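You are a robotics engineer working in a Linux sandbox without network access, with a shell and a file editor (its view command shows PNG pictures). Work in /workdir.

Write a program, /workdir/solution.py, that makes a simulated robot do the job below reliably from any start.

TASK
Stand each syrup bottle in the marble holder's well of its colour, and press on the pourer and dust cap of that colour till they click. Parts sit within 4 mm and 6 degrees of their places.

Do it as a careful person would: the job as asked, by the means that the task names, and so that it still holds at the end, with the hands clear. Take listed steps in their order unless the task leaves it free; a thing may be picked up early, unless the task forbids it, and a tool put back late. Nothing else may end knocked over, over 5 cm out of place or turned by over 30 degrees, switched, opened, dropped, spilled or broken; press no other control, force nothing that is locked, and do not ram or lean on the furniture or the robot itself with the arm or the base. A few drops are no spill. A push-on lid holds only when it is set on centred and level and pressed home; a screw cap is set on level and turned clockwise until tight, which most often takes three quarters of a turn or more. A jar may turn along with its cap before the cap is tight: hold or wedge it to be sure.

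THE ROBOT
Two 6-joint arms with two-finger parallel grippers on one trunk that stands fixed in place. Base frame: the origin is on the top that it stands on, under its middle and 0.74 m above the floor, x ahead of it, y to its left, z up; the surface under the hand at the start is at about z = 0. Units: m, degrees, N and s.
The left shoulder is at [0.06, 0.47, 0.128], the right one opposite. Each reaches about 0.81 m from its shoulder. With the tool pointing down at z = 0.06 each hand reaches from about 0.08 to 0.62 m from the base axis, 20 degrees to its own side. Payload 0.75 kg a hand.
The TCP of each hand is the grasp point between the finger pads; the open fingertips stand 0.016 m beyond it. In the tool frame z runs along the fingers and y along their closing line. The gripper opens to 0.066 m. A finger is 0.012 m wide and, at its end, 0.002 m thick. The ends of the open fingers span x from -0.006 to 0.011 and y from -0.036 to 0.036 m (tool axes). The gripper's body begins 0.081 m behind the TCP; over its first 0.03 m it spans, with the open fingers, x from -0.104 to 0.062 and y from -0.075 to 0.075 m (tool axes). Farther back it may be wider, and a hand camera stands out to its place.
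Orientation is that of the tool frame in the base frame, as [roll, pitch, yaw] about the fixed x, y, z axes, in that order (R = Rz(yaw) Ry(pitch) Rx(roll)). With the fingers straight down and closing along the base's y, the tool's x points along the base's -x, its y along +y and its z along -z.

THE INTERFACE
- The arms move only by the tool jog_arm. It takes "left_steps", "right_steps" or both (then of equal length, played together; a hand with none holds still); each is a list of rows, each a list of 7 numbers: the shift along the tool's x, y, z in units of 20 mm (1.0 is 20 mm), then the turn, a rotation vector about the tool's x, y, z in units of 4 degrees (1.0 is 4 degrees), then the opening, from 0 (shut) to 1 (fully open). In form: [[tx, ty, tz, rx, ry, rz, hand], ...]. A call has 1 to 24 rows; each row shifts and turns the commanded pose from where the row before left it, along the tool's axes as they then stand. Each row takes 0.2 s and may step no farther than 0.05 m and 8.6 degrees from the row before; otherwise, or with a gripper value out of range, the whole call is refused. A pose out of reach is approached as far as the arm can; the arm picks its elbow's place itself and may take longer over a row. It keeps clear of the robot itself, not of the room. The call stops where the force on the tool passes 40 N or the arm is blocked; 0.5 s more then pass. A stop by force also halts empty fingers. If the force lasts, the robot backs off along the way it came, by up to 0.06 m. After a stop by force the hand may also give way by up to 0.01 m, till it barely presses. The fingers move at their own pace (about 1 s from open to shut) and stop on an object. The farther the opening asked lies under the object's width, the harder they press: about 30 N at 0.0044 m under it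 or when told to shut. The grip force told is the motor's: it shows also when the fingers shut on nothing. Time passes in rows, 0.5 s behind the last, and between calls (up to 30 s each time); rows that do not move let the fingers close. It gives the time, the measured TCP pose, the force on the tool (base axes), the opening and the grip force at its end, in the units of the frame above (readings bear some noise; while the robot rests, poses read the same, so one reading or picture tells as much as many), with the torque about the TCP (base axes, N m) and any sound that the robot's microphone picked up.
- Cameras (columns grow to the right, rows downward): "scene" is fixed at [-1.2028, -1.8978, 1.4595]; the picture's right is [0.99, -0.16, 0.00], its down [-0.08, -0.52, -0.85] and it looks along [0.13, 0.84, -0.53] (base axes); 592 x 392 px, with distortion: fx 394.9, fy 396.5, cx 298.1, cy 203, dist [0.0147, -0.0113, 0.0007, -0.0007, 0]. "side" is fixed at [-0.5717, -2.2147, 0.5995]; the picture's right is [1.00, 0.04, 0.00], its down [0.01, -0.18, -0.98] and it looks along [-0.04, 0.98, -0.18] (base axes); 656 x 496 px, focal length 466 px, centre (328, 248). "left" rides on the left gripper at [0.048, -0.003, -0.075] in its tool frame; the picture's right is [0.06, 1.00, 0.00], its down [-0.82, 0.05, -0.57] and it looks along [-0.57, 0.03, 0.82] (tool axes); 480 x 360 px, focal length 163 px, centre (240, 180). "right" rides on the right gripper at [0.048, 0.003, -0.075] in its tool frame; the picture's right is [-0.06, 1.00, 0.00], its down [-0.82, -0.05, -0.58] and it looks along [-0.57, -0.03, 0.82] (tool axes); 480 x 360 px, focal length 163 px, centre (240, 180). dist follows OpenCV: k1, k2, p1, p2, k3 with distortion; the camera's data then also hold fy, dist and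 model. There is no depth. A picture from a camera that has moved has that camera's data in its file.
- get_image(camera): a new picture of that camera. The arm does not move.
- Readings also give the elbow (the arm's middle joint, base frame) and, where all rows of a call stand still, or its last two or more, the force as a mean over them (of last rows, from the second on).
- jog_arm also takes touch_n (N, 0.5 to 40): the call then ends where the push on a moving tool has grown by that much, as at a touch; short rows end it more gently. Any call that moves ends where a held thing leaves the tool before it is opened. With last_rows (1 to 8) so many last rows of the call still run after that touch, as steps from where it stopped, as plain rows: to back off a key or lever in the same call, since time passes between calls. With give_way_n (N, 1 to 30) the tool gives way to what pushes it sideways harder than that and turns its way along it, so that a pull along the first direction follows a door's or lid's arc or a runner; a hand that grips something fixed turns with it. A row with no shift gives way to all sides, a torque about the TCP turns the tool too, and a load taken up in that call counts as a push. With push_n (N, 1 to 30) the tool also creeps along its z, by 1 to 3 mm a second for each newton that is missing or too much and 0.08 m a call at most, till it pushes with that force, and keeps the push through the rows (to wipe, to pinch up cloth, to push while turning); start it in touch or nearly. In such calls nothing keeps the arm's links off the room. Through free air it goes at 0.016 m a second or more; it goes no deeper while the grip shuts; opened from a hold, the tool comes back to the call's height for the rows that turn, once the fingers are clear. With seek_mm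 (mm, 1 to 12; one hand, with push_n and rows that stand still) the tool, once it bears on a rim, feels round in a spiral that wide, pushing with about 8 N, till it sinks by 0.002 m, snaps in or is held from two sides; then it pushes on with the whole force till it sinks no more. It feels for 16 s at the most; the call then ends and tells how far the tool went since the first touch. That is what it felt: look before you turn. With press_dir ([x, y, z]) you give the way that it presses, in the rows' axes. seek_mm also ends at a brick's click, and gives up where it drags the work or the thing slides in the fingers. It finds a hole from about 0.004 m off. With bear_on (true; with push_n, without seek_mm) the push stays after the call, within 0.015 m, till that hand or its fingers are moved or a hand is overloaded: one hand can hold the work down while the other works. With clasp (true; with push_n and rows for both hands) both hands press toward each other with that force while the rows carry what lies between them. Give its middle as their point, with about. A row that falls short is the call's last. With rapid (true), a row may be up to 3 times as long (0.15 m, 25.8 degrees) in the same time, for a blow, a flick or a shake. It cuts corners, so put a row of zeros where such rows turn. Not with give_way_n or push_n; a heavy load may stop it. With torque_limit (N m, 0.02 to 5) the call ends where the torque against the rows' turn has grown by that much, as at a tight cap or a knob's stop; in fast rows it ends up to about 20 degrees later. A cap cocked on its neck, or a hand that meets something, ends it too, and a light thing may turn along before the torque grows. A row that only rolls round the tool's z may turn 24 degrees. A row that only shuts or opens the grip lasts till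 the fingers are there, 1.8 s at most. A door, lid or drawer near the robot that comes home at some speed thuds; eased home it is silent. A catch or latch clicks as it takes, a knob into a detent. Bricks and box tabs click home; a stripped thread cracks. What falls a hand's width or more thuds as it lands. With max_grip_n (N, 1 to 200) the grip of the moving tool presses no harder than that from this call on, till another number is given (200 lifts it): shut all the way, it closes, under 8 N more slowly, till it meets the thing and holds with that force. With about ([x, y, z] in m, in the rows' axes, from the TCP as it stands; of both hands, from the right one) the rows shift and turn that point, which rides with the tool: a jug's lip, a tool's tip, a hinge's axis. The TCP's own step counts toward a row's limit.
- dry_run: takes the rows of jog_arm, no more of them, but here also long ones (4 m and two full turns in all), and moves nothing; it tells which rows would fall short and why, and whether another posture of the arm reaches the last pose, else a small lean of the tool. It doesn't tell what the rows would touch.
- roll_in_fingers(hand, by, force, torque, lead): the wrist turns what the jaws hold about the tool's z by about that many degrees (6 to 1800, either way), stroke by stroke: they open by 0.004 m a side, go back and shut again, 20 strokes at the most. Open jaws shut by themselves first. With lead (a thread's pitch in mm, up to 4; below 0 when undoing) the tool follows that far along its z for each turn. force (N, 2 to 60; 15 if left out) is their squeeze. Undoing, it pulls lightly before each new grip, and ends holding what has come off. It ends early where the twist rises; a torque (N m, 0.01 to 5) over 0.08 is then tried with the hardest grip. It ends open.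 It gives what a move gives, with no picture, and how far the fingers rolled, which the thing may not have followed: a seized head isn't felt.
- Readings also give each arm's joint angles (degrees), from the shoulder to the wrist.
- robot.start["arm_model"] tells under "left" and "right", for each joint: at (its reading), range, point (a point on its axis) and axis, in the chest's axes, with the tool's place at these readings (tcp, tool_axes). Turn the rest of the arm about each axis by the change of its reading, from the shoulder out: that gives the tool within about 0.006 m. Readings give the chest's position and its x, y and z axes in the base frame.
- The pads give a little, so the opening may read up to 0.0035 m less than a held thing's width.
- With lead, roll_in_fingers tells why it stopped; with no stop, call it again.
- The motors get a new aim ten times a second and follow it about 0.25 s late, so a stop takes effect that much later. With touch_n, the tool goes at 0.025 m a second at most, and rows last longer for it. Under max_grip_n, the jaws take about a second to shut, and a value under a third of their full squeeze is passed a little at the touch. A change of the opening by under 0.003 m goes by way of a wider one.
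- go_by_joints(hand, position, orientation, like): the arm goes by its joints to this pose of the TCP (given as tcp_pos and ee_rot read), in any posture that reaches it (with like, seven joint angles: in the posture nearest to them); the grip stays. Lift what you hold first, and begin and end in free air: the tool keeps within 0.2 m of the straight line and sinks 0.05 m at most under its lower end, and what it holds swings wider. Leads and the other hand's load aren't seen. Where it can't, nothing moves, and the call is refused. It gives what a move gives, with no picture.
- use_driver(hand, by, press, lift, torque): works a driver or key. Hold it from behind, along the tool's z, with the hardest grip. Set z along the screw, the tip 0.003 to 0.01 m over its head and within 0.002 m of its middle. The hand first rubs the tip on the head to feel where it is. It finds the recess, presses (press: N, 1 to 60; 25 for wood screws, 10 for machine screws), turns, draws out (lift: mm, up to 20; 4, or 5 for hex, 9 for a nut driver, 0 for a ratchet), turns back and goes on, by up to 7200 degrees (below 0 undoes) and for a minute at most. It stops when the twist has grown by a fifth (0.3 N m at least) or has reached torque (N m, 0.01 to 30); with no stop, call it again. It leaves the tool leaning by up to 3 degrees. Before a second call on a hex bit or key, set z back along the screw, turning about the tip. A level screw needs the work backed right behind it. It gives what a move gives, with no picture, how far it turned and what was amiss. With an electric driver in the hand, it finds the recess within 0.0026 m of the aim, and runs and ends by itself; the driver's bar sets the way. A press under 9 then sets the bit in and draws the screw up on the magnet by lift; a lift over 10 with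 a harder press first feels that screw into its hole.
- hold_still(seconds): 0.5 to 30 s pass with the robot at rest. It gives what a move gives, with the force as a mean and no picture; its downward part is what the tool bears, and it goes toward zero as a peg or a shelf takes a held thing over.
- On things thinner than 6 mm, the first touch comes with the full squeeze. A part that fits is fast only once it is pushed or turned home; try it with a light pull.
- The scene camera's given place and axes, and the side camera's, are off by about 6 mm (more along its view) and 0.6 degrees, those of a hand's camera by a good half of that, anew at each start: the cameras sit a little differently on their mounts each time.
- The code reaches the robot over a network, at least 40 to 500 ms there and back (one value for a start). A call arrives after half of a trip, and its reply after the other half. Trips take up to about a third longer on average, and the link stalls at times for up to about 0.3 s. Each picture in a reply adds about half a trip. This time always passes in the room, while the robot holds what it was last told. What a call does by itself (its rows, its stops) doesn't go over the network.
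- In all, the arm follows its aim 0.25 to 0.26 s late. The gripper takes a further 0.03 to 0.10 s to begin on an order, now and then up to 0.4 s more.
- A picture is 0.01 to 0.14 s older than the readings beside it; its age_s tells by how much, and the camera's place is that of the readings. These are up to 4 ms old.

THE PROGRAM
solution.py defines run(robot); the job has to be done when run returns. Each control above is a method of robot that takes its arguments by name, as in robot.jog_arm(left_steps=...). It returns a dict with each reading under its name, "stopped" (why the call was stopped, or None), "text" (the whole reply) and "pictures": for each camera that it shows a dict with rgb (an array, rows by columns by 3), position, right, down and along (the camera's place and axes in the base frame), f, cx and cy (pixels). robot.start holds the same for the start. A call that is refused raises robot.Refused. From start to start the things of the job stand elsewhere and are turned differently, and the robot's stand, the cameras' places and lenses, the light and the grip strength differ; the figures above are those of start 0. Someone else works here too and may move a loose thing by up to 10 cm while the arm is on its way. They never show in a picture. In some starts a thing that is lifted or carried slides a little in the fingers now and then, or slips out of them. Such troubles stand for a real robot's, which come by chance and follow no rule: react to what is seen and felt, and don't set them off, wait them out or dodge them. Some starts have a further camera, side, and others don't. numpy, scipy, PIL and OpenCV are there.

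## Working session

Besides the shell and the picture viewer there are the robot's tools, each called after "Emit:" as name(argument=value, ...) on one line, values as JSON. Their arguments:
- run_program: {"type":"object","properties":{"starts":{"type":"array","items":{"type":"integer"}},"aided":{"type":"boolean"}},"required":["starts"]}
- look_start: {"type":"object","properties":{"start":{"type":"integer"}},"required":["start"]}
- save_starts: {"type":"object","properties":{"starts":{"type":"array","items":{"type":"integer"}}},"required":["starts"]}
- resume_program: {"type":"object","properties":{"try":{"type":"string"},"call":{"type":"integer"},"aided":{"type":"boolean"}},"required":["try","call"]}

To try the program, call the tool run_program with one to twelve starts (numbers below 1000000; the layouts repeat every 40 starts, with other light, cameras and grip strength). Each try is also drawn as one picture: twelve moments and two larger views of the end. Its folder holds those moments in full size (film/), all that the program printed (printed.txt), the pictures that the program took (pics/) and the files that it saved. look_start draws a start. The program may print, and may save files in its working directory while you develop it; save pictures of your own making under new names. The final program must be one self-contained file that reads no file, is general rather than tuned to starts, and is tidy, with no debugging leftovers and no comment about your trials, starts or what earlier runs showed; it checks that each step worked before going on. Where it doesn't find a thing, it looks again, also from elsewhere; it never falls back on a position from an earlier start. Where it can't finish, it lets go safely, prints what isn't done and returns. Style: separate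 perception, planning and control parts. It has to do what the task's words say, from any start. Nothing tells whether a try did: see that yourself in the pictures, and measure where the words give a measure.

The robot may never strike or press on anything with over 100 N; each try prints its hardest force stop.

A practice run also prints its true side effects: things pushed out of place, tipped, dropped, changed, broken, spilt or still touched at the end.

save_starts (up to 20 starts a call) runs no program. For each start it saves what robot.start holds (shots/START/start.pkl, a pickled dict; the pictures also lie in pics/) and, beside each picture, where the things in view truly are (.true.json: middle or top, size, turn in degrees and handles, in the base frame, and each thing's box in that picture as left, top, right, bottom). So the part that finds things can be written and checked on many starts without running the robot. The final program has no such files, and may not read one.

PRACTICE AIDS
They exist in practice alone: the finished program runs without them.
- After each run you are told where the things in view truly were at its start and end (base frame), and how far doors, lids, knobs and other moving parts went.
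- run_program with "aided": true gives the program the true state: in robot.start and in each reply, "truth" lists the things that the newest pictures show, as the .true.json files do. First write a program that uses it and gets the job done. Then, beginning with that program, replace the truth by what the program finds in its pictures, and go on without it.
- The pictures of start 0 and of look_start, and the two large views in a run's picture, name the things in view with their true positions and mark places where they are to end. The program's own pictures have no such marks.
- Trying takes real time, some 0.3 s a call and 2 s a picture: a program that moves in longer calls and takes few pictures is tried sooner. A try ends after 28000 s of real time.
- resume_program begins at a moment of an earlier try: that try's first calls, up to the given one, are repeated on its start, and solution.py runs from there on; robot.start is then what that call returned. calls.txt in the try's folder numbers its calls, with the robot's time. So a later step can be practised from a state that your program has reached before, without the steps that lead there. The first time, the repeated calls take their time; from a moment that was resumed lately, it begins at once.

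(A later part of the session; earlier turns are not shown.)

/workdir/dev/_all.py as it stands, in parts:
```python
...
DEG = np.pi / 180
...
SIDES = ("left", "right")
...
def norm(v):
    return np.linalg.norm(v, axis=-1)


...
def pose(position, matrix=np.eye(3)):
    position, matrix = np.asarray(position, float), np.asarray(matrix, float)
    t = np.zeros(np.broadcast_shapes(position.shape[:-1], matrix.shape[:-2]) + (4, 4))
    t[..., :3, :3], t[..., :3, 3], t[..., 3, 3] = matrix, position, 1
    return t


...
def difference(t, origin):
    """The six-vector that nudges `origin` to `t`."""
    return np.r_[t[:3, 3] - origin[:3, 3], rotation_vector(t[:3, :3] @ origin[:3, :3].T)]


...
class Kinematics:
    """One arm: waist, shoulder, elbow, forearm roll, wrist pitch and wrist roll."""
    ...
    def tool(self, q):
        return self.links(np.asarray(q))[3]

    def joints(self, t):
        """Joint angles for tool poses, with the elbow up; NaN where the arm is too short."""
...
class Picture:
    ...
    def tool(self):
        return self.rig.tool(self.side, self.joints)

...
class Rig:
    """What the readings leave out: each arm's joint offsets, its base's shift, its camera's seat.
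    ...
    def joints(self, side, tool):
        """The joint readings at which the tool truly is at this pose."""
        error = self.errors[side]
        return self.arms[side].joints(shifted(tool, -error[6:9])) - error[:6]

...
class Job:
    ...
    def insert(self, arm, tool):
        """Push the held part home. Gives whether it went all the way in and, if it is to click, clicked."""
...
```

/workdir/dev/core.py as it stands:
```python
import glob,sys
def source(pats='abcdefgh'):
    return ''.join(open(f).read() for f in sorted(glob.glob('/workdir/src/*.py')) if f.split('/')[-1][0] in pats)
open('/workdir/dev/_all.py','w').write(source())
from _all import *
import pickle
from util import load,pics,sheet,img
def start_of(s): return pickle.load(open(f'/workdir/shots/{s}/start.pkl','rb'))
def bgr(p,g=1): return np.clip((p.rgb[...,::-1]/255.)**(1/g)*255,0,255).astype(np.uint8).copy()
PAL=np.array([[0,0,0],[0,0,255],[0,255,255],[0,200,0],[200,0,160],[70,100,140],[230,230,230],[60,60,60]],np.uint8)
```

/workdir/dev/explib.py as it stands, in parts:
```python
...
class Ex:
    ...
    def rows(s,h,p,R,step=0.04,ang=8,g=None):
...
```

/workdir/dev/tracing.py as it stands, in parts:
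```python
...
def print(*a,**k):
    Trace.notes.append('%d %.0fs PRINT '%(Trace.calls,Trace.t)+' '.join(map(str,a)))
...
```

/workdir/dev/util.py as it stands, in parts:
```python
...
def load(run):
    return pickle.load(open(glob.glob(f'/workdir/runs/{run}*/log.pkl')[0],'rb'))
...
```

```bash
cd /workdir && cat runs/028_start111/calls.txt | cut -c1-200; cat > /tmp/a.py <<'EOF'
import sys; sys.path.insert(0,'/workdir/dev')
from core import *
s=start_of(111)
for k,v in s.items():
    if k not in('pictures','text','arm_model'):print(k,v)
for side in SIDES:print(side,s['arm_model'][side])
rig=Rig(s)
for side in SIDES:print(vars(rig.arms[side]))
print(start_of(31)['arm_model']['right'])
EOF
OMP_NUM_THREADS=1 python /tmp/a.py
```

```text
1 1.0 s go_by_joints
2 3.6 s jog_arm
stopped None
t 0.0
left_tcp_pos [0.3507, 0.0338, 0.2208]
left_ee_rot [178.5, -1.1, 179.6]
left_wrist_force [-1.0, 1.7, -1.6]
left_moment [-0.03, -0.03, 0.02]
left_grip_width 0.0659
left_finger_force 0.1
left_joint angles [56.3, 48.6, 0.0, 13.9, 0.1, 119.4, 55.9]
left_elbow [0.207, 0.2501, 0.282]
right_tcp_pos [0.2957, -0.297, 0.3109]
right_ee_rot [-179.3, -0.8, -179.9]
right_wrist_force [-0.7, -0.2, -0.8]
right_moment [0.01, -0.02, -0.06]
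right_grip_width 0.0659
right_finger_force 0.0
right_joint angles [36.4, -10.1, 0.0, 85.3, -0.1, 105.9, 36.2]
right_elbow [0.065, -0.466, 0.434]
chest position [0.0, 0.0, 0.1279]
chest axes [[1.0, 0.0, 0.0], [0.0, 1.0, 0.0], [0.0, 0.0, 1.0]]
left {'at': [56.29, 48.57, 0.0, 13.9, 0.09, 119.37, 55.89], 'range': [[-175.0, 175.0], [-104.0, 70.0], [0.0, 0.0], [2.0, 178.0], [-175.0, 175.0], [-105.0, 126.0], [-175.0, 175.0]], 'point': [[0.06, 0.47, -0.048], [0.06, 0.47, 0.0], [0.06, 0.47, 0.0], [0.2067, 0.2501, 0.1539], [0.3051, 0.1026, 0.2463], [0.3543, 0.0288, 0.2925], [0.3523, 0.0315, 0.1878]], 'axis': [[0.0, 0.0, -1.0], [0.8319, 0.555, 0.0], [0.0, 0.0, 0.0], [0.8319, 0.555, 0.0], [-0.4921, 0.7377, -0.4621], [0.8323, 0.5543, -0.0014], [0.019, -0.0261, 0.9995]], 'slides': [False, False, False, False, False, False, False], 'tcp': [0.3506, 0.034, 0.0929], 'tool_axes': [[-0.9998, 0.0068, 0.0184], [0.0073, 0.9996, 0.0259], [-0.0182, 0.0261, -0.9995]]}
right {'at': [36.38, -10.08, 0.0, 85.26, -0.08, 105.91, 36.18], 'range': [[-175.0, 175.0], [-104.0, 70.0], [0.0, 0.0], [2.0, 178.0], [-175.0, 175.0], [-105.0, 126.0], [-175.0, 175.0]], 'point': [[0.06, -0.47, -0.048], [0.06, -0.47, 0.0], [0.06, -0.47, 0.0], [0.0649, -0.4664, 0.3058], [0.2206, -0.3517, 0.357], [0.2984, -0.2943, 0.3826], [0.2969, -0.2956, 0.2778]], 'axis': [[0.0, 0.0, 1.0], [-0.5931, 0.8051, 0.0], [0.0, 0.0, 0.0], [-0.5931, 0.8051, 0.0], [0.7783, 0.5734, 0.2558], [-0.5928, 0.8053, -0.0014], [-0.0145, -0.0124, -0.9998]], 'slides': [False, False, False, False, False, False, False], 'tcp': [0.2956, -0.2968, 0.1829], 'tool_axes': [[-0.9999, -0.0022, 0.0137], [-0.0024, 0.9999, -0.0123], [-0.0137, -0.0124, -0.9998]]}
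{'shoulder': array([0.06, 0.47, 0.13]), 'upper': np.float64(0.305879240877834), 'fore': np.float64(0.29994901233376314), 'hand': np.float64(0.19970200299446172), 'crank': np.float64(0.19587982936591175), 'limits': array([[-3.05,  3.05],
       [-1.82,  1.22],
       [ 0.03,  3.11],
       [-3.05,  3.05],
       [-1.83,  2.2 ],
       [-3.05,  3.05]])}
{'shoulder': array([ 0.06, -0.47,  0.13]), 'upper': np.float64(0.305860442031983), 'fore': np.float64(0.300064826329245), 'hand': np.float64(0.19973527480142303), 'crank': np.float64(0.19580933568876668), 'limits': array([[-3.05,  3.05],
       [-1.82,  1.22],
       [ 0.03,  3.11],
       [-3.05,  3.05],
       [-1.83,  2.2 ],
       [-3.05,  3.05]])}
{'at': [22.91, -4.06, 0.0, 95.21, -0.09, 89.95, 22.67], 'range': [[-175.0, 175.0], [-104.0, 70.0], [0.0, 0.0], [2.0, 178.0], [-175.0, 175.0], [-105.0, 126.0], [-175.0, 175.0]], 'point': [[0.06, -0.47, -0.048], [0.06, -0.47, 0.0], [0.06, -0.47, 0.0], [0.0951, -0.4551, 0.3035], [0.2793, -0.3773, 0.2995], [0.3714, -0.3384, 0.2975], [0.3696, -0.3393, 0.1927]], 'axis': [[0.0, 0.0, 1.0], [-0.3893, 0.9211, 0.0], [0.0, 0.0, 0.0], [-0.3893, 0.9211, 0.0], [0.9209, 0.3892, -0.0201], [-0.3893, 0.9211, -0.0015], [-0.0171, -0.0089, -0.9998]], 'slides': [False, False, False, False, False, False, False], 'tcp': [0.3681, -0.3402, 0.0977], 'tool_axes': [[-0.9999, -0.0034, 0.0163], [-0.0035, 1.0, -0.0088], [-0.0163, -0.0089, -0.9998]]}
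```

Emit:
save_starts(starts=[1000,1001,1002,1003,1004,1005,1006,1007,1008,1009,1010,1011,1012,1013,1014,1015,1016,1017,1018,1019])

```text
shots/1000: start.pkl, pics/000_scene.true.json, pics/000_right.true.json, pics/000_left.true.json, pics/000_side.true.json
shots/1001: start.pkl, pics/000_scene.true.json, pics/000_right.true.json, pics/000_left.true.json, pics/000_side.true.json
shots/1002: start.pkl, pics/000_scene.true.json, pics/000_right.true.json, pics/000_left.true.json, pics/000_side.true.json
shots/1003: start.pkl, pics/000_scene.true.json, pics/000_right.true.json, pics/000_left.true.json, pics/000_side.true.json
shots/1004: start.pkl, pics/000_scene.true.json, pics/000_right.true.json, pics/000_left.true.json, pics/000_side.true.json
shots/1005: start.pkl, pics/000_scene.true.json, pics/000_right.true.json, pics/000_left.true.json, pics/000_side.true.json
shots/1006: start.pkl, pics/000_scene.true.json, pics/000_right.true.json, pics/000_left.true.json, pics/000_side.true.json
shots/1007: start.pkl, pics/000_scene.true.json, pics/000_right.true.json, pics/000_left.true.json, pics/000_side.true.json
shots/1008: start.pkl, pics/000_scene.true.json, pics/000_right.true.json, pics/000_left.true.json, pics/000_side.true.json
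shots/1009: start.pkl, pics/000_scene.true.json, pics/000_right.true.json, pics/000_left.true.json, pics/000_side.true.json
shots/1010: start.pkl, pics/000_scene.true.json, pics/000_right.true.json, pics/000_left.true.json, pics/000_side.true.json
shots/1011: start.pkl, pics/000_scene.true.json, pics/000_right.true.json, pics/000_left.true.json, pics/000_side.true.json
shots/1012: start.pkl, pics/000_scene.true.json, pics/000_right.true.json, pics/000_left.true.json, pics/000_side.true.json
shots/1013: start.pkl, pics/000_scene.true.json, pics/000_right.true.json, pics/000_left.true.json, pics/000_side.true.json
shots/1014: start.pkl, pics/000_scene.true.json, pics/000_right.true.json, pics/000_left.true.json, pics/000_side.true.json
shots/1015: start.pkl, pics/000_scene.true.json, pics/000_right.true.json, pics/000_left.true.json, pics/000_side.true.json
shots/1016: start.pkl, pics/000_scene.true.json, pics/000_right.true.json, pics/000_left.true.json, pics/000_side.true.json
shots/1017: start.pkl, pics/000_scene.true.json, pics/000_right.true.json, pics/000_left.true.json, pics/000_side.true.json
shots/1018: start.pkl, pics/000_scene.true.json, pics/000_right.true.json, pics/000_left.true.json, pics/000_side.true.json
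shots/1019: start.pkl, pics/000_scene.true.json, pics/000_right.true.json, pics/000_left.true.json, pics/000_side.true.json
```

Emit:
save_starts(starts=[1020,1021,1022,1023,1024,1025,1026,1027,1028,1029,1030,1031,1032,1033,1034,1035,1036,1037,1038,1039])

```text
shots/1020: start.pkl, pics/000_scene.true.json, pics/000_right.true.json, pics/000_left.true.json, pics/000_side.true.json
shots/1021: start.pkl, pics/000_scene.true.json, pics/000_right.true.json, pics/000_left.true.json, pics/000_side.true.json
shots/1022: start.pkl, pics/000_scene.true.json, pics/000_right.true.json, pics/000_left.true.json, pics/000_side.true.json
shots/1023: start.pkl, pics/000_scene.true.json, pics/000_right.true.json, pics/000_left.true.json, pics/000_side.true.json
shots/1024: start.pkl, pics/000_scene.true.json, pics/000_right.true.json, pics/000_left.true.json, pics/000_side.true.json
shots/1025: start.pkl, pics/000_scene.true.json, pics/000_right.true.json, pics/000_left.true.json, pics/000_side.true.json
shots/1026: start.pkl, pics/000_scene.true.json, pics/000_right.true.json, pics/000_left.true.json, pics/000_side.true.json
shots/1027: start.pkl, pics/000_scene.true.json, pics/000_right.true.json, pics/000_left.true.json, pics/000_side.true.json
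shots/1028: start.pkl, pics/000_scene.true.json, pics/000_right.true.json, pics/000_left.true.json, pics/000_side.true.json
shots/1029: start.pkl, pics/000_scene.true.json, pics/000_right.true.json, pics/000_left.true.json, pics/000_side.true.json
shots/1030: start.pkl, pics/000_scene.true.json, pics/000_right.true.json, pics/000_left.true.json, pics/000_side.true.json
shots/1031: start.pkl, pics/000_scene.true.json, pics/000_right.true.json, pics/000_left.true.json, pics/000_side.true.json
shots/1032: start.pkl, pics/000_scene.true.json, pics/000_right.true.json, pics/000_left.true.json, pics/000_side.true.json
shots/1033: start.pkl, pics/000_scene.true.json, pics/000_right.true.json, pics/000_left.true.json, pics/000_side.true.json
shots/1034: start.pkl, pics/000_scene.true.json, pics/000_right.true.json, pics/000_left.true.json, pics/000_side.true.json
shots/1035: start.pkl, pics/000_scene.true.json, pics/000_right.true.json, pics/000_left.true.json, pics/000_side.true.json
shots/1036: start.pkl, pics/000_scene.true.json, pics/000_right.true.json, pics/000_left.true.json, pics/000_side.true.json
shots/1037: start.pkl, pics/000_scene.true.json, pics/000_right.true.json, pics/000_left.true.json, pics/000_side.true.json
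shots/1038: start.pkl, pics/000_scene.true.json, pics/000_right.true.json, pics/000_left.true.json, pics/000_side.true.json
shots/1039: start.pkl, pics/000_scene.true.json, pics/000_right.true.json, pics/000_left.true.json, pics/000_side.true.json
```

```bash
cd /workdir && cat > /tmp/a.py <<'EOF'
import sys,os; sys.path.insert(0,'/workdir/dev')
from core import *
ST={int(d):start_of(d) for d in os.listdir('/workdir/shots')}
for d in glob.glob('/workdir/runs/0[12]*_start*/log.pkl'):
    n=int(d.split('start')[1].split('/')[0])
    if n not in ST:
        try:
            s=pickle.load(open(d,'rb'))[0][2]
            if s['t']==0:ST[n]=s
        except Exception as e:pass
print(len(ST));rows=[]
for n,s in sorted(ST.items()):
    for side in SIDES:
        m=s['arm_model'][side];K=Kinematics(m,np.array(s['chest position']));a=np.array(s[side+'_joint angles'])[[0,1,3,4,5,6]]
        k=m['axis'][0][2];q=a*[k,1,1,k,1,k]*DEG
        t=pose(s[side+'_tcp_pos'],Rotation.from_euler('xyz',s[side+'_ee_rot'],degrees=True).as_matrix())
        d=difference(K.tool(q),t);rows.append(np.r_[n,k,a,s[side+'_tcp_pos'],norm(d[:3])*1000,norm(d[3:])/DEG,abs(K.joints(t)-q).max()/DEG,s[side+'_grip_width']])
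r=np.array(rows)
print(np.nanmin(r,0),np.nanmax(r,0),sep='\n');print(r[np.argsort(r[:,4])[:8]])
EOF
OMP_NUM_THREADS=1 python /tmp/a.py
```

```text
136
[  0.    -1.   -23.8  -26.4   13.9   -0.2   85.4  -23.5    0.26  -0.47   0.2    0.07   0.     0.03   0.07]
[1039.      1.     64.3    48.6   105.6     0.2   119.4    63.8     0.42    0.62    0.35    0.91    0.22    1.51    0.07]
[[ 111.     -1.     56.3    48.6    13.9     0.1   119.4    55.9     0.35    0.03    0.22    0.42    0.06     nan    0.07]
 [  26.     -1.     64.3    48.2    14.4     0.    118.7    63.8     0.29   -0.      0.22    0.2     0.14    1.51    0.07]
 [1015.     -1.     64.2    47.9    14.4     0.1   118.9    63.8     0.29   -0.      0.22    0.46    0.08    0.14    0.07]
 [  44.      1.     56.5    47.4    16.      0.    117.9    55.9     0.35   -0.03    0.22    0.49    0.04    0.88    0.07]
 [1031.     -1.     56.2    46.8    17.1     0.1   117.5    55.8     0.35    0.03    0.22    0.25    0.07    0.14    0.07]
 [  13.     -1.     64.2    46.7    17.3     0.    117.3    63.8     0.29   -0.      0.22    0.72    0.04    0.09    0.07]
 [1039.     -1.     56.3    46.4    18.      0.    116.9    55.9     0.35    0.03    0.22    0.56    0.04    0.1     0.07]
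 [  41.     -1.     56.2    45.7    19.4     0.1   116.2    55.9     0.35    0.03    0.22    0.56    0.08    0.18    0.07]]
```

```bash
cd /workdir && ls && wc -l src/*.py && cat dev/mk.sh && cat src/f_control.py
```

```text
dev
pics
runs
shots
solution.py
src
start0
   307 src/a_geometry.py
   433 src/b_vision.py
   156 src/c_parts.py
   306 src/d_scene.py
   397 src/e_plan.py
   200 src/f_control.py
   403 src/g_job.py
  2202 total
#!/bin/bash
cd /workdir; cat src/*.py > solution.py; [ "$1" = final ] || { cat dev/tracing.py >> solution.py; [ -n "$1" ] && echo "INJECT+=$1" >> solution.py; }; python -c "import solution"; rm -rf __pycache__


# ======================================================================================
# CONTROL: bringing a soft arm with friction in its joints to where it is wanted
# ======================================================================================

FRICTION = np.array([0.28, 0.6, 0.64, 0.25, 0.23, 0.46]) * DEG  # how far each joint trails its aim
ARM_WEIGHTS = (5.7, 5.7, 1.0)                                   # newtons at the elbow, the wrist and the tool
EASE_IN = (1, 0.7, 0.45, 0.27, 0.15, 0.07, 0.02, 0)             # the share of the way left, row by row
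FULL_SQUEEZE, LIGHT_SQUEEZE = 200, 6                            # no limit, and one that lets a bottle pivot


class Mishap(Exception):
    """A step did not go as planned."""


class Arm:
    """One arm. `q` holds its joint readings and `aim` the joint angles that it was last told."""

    def __init__(self, robot, rig, side):
        self.robot, self.rig, self.side, self.model = robot, rig, side, rig.arms[side]
        self.part = self.grip = None     # the part in the fingers and its pose in the tool frame
        self.opening = FULL_OPENING      # as asked for
        self.squeeze = FULL_SQUEEZE      # the limit on the grip's force
        self.way = np.zeros(6)           # which way each joint last turned
        self.trim = np.zeros(6)          # what the model of sag and friction leaves out just here
        self.sounds = []
        self.read(robot.start)
        self.aim = None

    def read(self, reply):
        attitude = Rotation.from_euler("xyz", reply[f"{self.side}_ee_rot"], degrees=True).as_matrix()
        self.q = self.model.joints(pose(reply[f"{self.side}_tcp_pos"], attitude))
        self.angles, self.width = reply[f"{self.side}_joint angles"], reply[f"{self.side}_grip_width"]
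        if reply.get("heard"):
            self.sounds.append(str(reply["heard"]))

    @property
    def tool(self):
        return self.rig.tool(self.side, self.q)

    @property
    def held(self):
        return self.part and (self.part.shape, self.grip)

    @property
    def clicked(self):
        return any("snap" in sound or "click" in sound for sound in self.sounds)

    def look(self):
        picture = self.rig.picture(self.side, self.robot.get_image(camera=self.side)["pictures"][self.side], self.width)
        picture.held = self.held
        return picture

    def aims(self, q, force=0.0):
        """What to tell the joints so that they come to q while the tool bears down with a force."""
        elbow, wrist, tool = lever(self.model, q)
        load = self.part.shape.weight if self.part else 0.0
        torque = ARM_WEIGHTS[0] * elbow + ARM_WEIGHTS[1] * wrist + (ARM_WEIGHTS[2] + load - force) * tool
        return q + COMPLIANCE * torque + self.way * FRICTION + self.trim

    def take_up(self):
        """If the aim is not known, tell the arm to stay where it is, so that it is known again."""
        if self.aim is not None:
            return
        self.way, self.trim = np.zeros(6), np.zeros(6)
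        self.aim = self.aims(self.q)
        tool = self.model.tool(self.aim)
        try:
            self.read(self.robot.go_by_joints(
                hand=self.side, position=tool[:3, 3].tolist(), like=list(self.angles),
                orientation=Rotation.from_matrix(tool[:3, :3]).as_euler("xyz", degrees=True).tolist()))
        except self.robot.Refused:
            self.aim = self.q

    def send(self, aims, **options):
        """Play one row for each aim."""
        tools = self.model.tool(np.vstack([self.aim, aims]))
        steps = [inverse(a) @ b for a, b in zip(tools, tools[1:])]
        rows = [[*(step[:3, 3] / 0.02).tolist(), *(rotation_vector(step[:3, :3]) / (4 * DEG)).tolist(),
                 self.opening / FULL_OPENING] for step in steps]
        for first in range(0, len(rows), 24):
            try:
                reply = self.robot.jog_arm(**{f"{self.side}_steps": rows[first:first + 24]}, **options)
            except self.robot.Refused as refusal:
                self.aim = None
                raise Mishap(f"a move of the {self.side} arm was refused ({refusal})") from refusal
            self.read(reply)
            if reply["stopped"]:
                self.aim = self.q if "now the measured one" in reply["stopped"] else None
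                raise Mishap(f"the {self.side} arm {reply['stopped']}")
            if "out of reach" in reply["text"]:
                self.aim = None
                raise Mishap(f"the {self.side} arm cannot reach that far")
        self.aim = aims[-1]

    def paced(self, aims, stride):
        """Evenly spaced aims along a path from the present aim, eased at both ends."""
        aims = np.vstack([self.aim, aims])
        if np.isnan(aims).any():
            raise Mishap(f"the {self.side} arm cannot reach that far")
        if len(aims) < 9:
            aims = np.vstack([np.linspace(a, b, 9)[:-1] for a, b in zip(aims, aims[1:])] + [aims[-1]])
        tools = self.model.tool(aims)
        steps = np.array([difference(b, a) for a, b in zip(tools, tools[1:])])
        effort = np.max([norm(steps[:, :3]) / stride, norm(steps[:, 3:]) / (7 * DEG),
                         abs(np.diff(aims, axis=0)).max(axis=1) / (6 * DEG)], axis=0)
        effort = np.r_[0, np.cumsum(effort + 1e-9)]
        pace = np.r_[0.5, np.ones(max(0, int(np.ceil(effort[-1] - 1)))), 0.5]
        marks = np.cumsum(pace) / pace.sum() * effort[-1]
        return np.array([np.interp(marks, effort, joint) for joint in aims.T]).T

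    def follow(self, leg, stride=0.035):
        """Go along a path of joint readings, by so much a row."""
        self.take_up()
        turned = leg[-1] - leg[max(0, len(leg) - 4)]
        self.way, self.trim = np.clip(turned / (0.2 * DEG), -1, 1), np.zeros(6)
        self.send(self.paced(self.aims(leg[1:]), stride))
        miss = difference(self.model.tool(self.q), self.model.tool(leg[-1]))
        if norm(miss[:3]) > 0.025 or norm(miss[3:]) > 7 * DEG:
            self.aim = None
            raise Mishap(f"the {self.side} arm fell short")

    def glide(self, tool, force=0.0, stride=0.008):
        """Go on to a nearby pose, keeping the trim."""
        self.take_up()
        goal = self.rig.joints(self.side, tool)
        if self.model.slack(goal) < -8 * DEG:
            raise Mishap(f"the {self.side} arm cannot reach that far")
        if not force:
            turned = self.rig.joints(self.side, shifted(tool, 0.03 * UP * np.sign(tool[2, 3] - self.tool[2, 3]))) - goal
            self.way = np.where(abs(turned) > 0.1 * DEG, np.sign(turned), self.way)
        here = pose(np.r_[tool[:2, 3], self.tool[2, 3]], tool[:3, :3])
        path = self.rig.joints(self.side, shifted(here, np.outer([0.25, 0.5, 0.75, 1], (tool - here)[:3, 3])))
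        aims = self.paced(self.aims(path, force), stride)
        self.send(np.vstack([aims, aims[-1]]))

    def settle(self, tool, tolerance=0.0007):
        """Come to rest at a pose from above, each joint turning the way that it will turn farther down.

        Friction then holds every joint back by the same amount each time, which the trim makes up for.
        """
        goal = self.rig.joints(self.side, tool)
        onward = self.rig.joints(self.side, shifted(tool, -0.025 * UP)) - goal
        if not self.model.slack(goal) > -8 * DEG or np.isnan(onward).any():
            raise Mishap(f"the {self.side} arm cannot reach that far")
        self.take_up()
        self.way = np.where(abs(onward) > 0.1 * DEG, np.sign(onward), 1.0)
        back = -self.way * np.maximum(abs(onward), 2 * FRICTION + 0.5 * DEG)
        for gain in (1.0, 0.6, 0.5, 0.4, 0.4, 0.4):
            aim = self.aims(goal)
            self.send(np.vstack([self.paced([aim + back], 0.02), aim + np.outer(EASE_IN, back)]))
            miss = difference(self.tool, tool)
            if norm(miss[:2]) < tolerance and abs(miss[2]) < 0.003 and norm(miss[3:]) < 0.5 * DEG:
                return
            self.trim = self.trim + gain * np.clip(goal - self.q, -2 * DEG, 2 * DEG)
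        if norm(miss[:2]) > 0.004 or abs(miss[2]) > 0.008:
            raise Mishap(f"the {self.side} arm does not come to its place")

    def lower(self, tool, force):
        """Go straight down toward a pose without pressing much harder than a force. Gives the height left."""
        give = 0.003 + force * (COMPLIANCE * lever(self.model, self.q)[2] ** 2).sum()
        left = self.tool[2, 3] - tool[2, 3]
        while True:
            self.glide(shifted(tool, UP * max(0.0, left - give)), stride=0.004)
            before, left = left, self.tool[2, 3] - tool[2, 3]
            if before < give or left > before - 0.3 * give:
                break
        if 0.002 < left < 0.6 * give:  # friction alone may hold it up by so much
            self.glide(shifted(tool, -left * UP), stride=0.004)
        return self.tool[2, 3] - tool[2, 3]

    def bear(self, tool, force):
        """Bear straight down, over a pose, on whatever stops the tool. Gives the height left."""
        goal = self.rig.joints(self.side, shifted(tool, UP * (self.tool[2, 3] - tool[2, 3])))
        aims = self.paced([self.aims(goal, force)], 0.006)
        self.send(np.vstack([aims, aims[-1]]))
        return self.tool[2, 3] - tool[2, 3]

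    def set_fingers(self, opening, squeeze=FULL_SQUEEZE):
        self.take_up()
        options = {} if squeeze == self.squeeze else {"max_grip_n": squeeze}
        self.opening, self.squeeze = float(np.clip(opening, 0, FULL_OPENING)), squeeze
        self.send([self.aim], **options)

    def let_go(self, opening):
        """Take the load off the fingers, then open them."""
        if self.aim is not None:
            self.part, self.way = None, np.zeros(6)
            self.send(self.paced([self.aims(self.q)], 0.01))
        self.part = None
        self.set_fingers(opening)

    def rise(self, height):
        """Go straight up, as far as the arm can."""
        tools = shifted(self.tool, np.linspace(0, height, 13)[:, None] * UP)
        slack = self.model.slack(self.rig.joints(self.side, tools))
        steps = np.cumprod(slack > max(min(slack[0], 0) - 1 * DEG, -8 * DEG)).sum()
        if steps > 1:
            self.glide(tools[steps - 1], stride=0.012)
```

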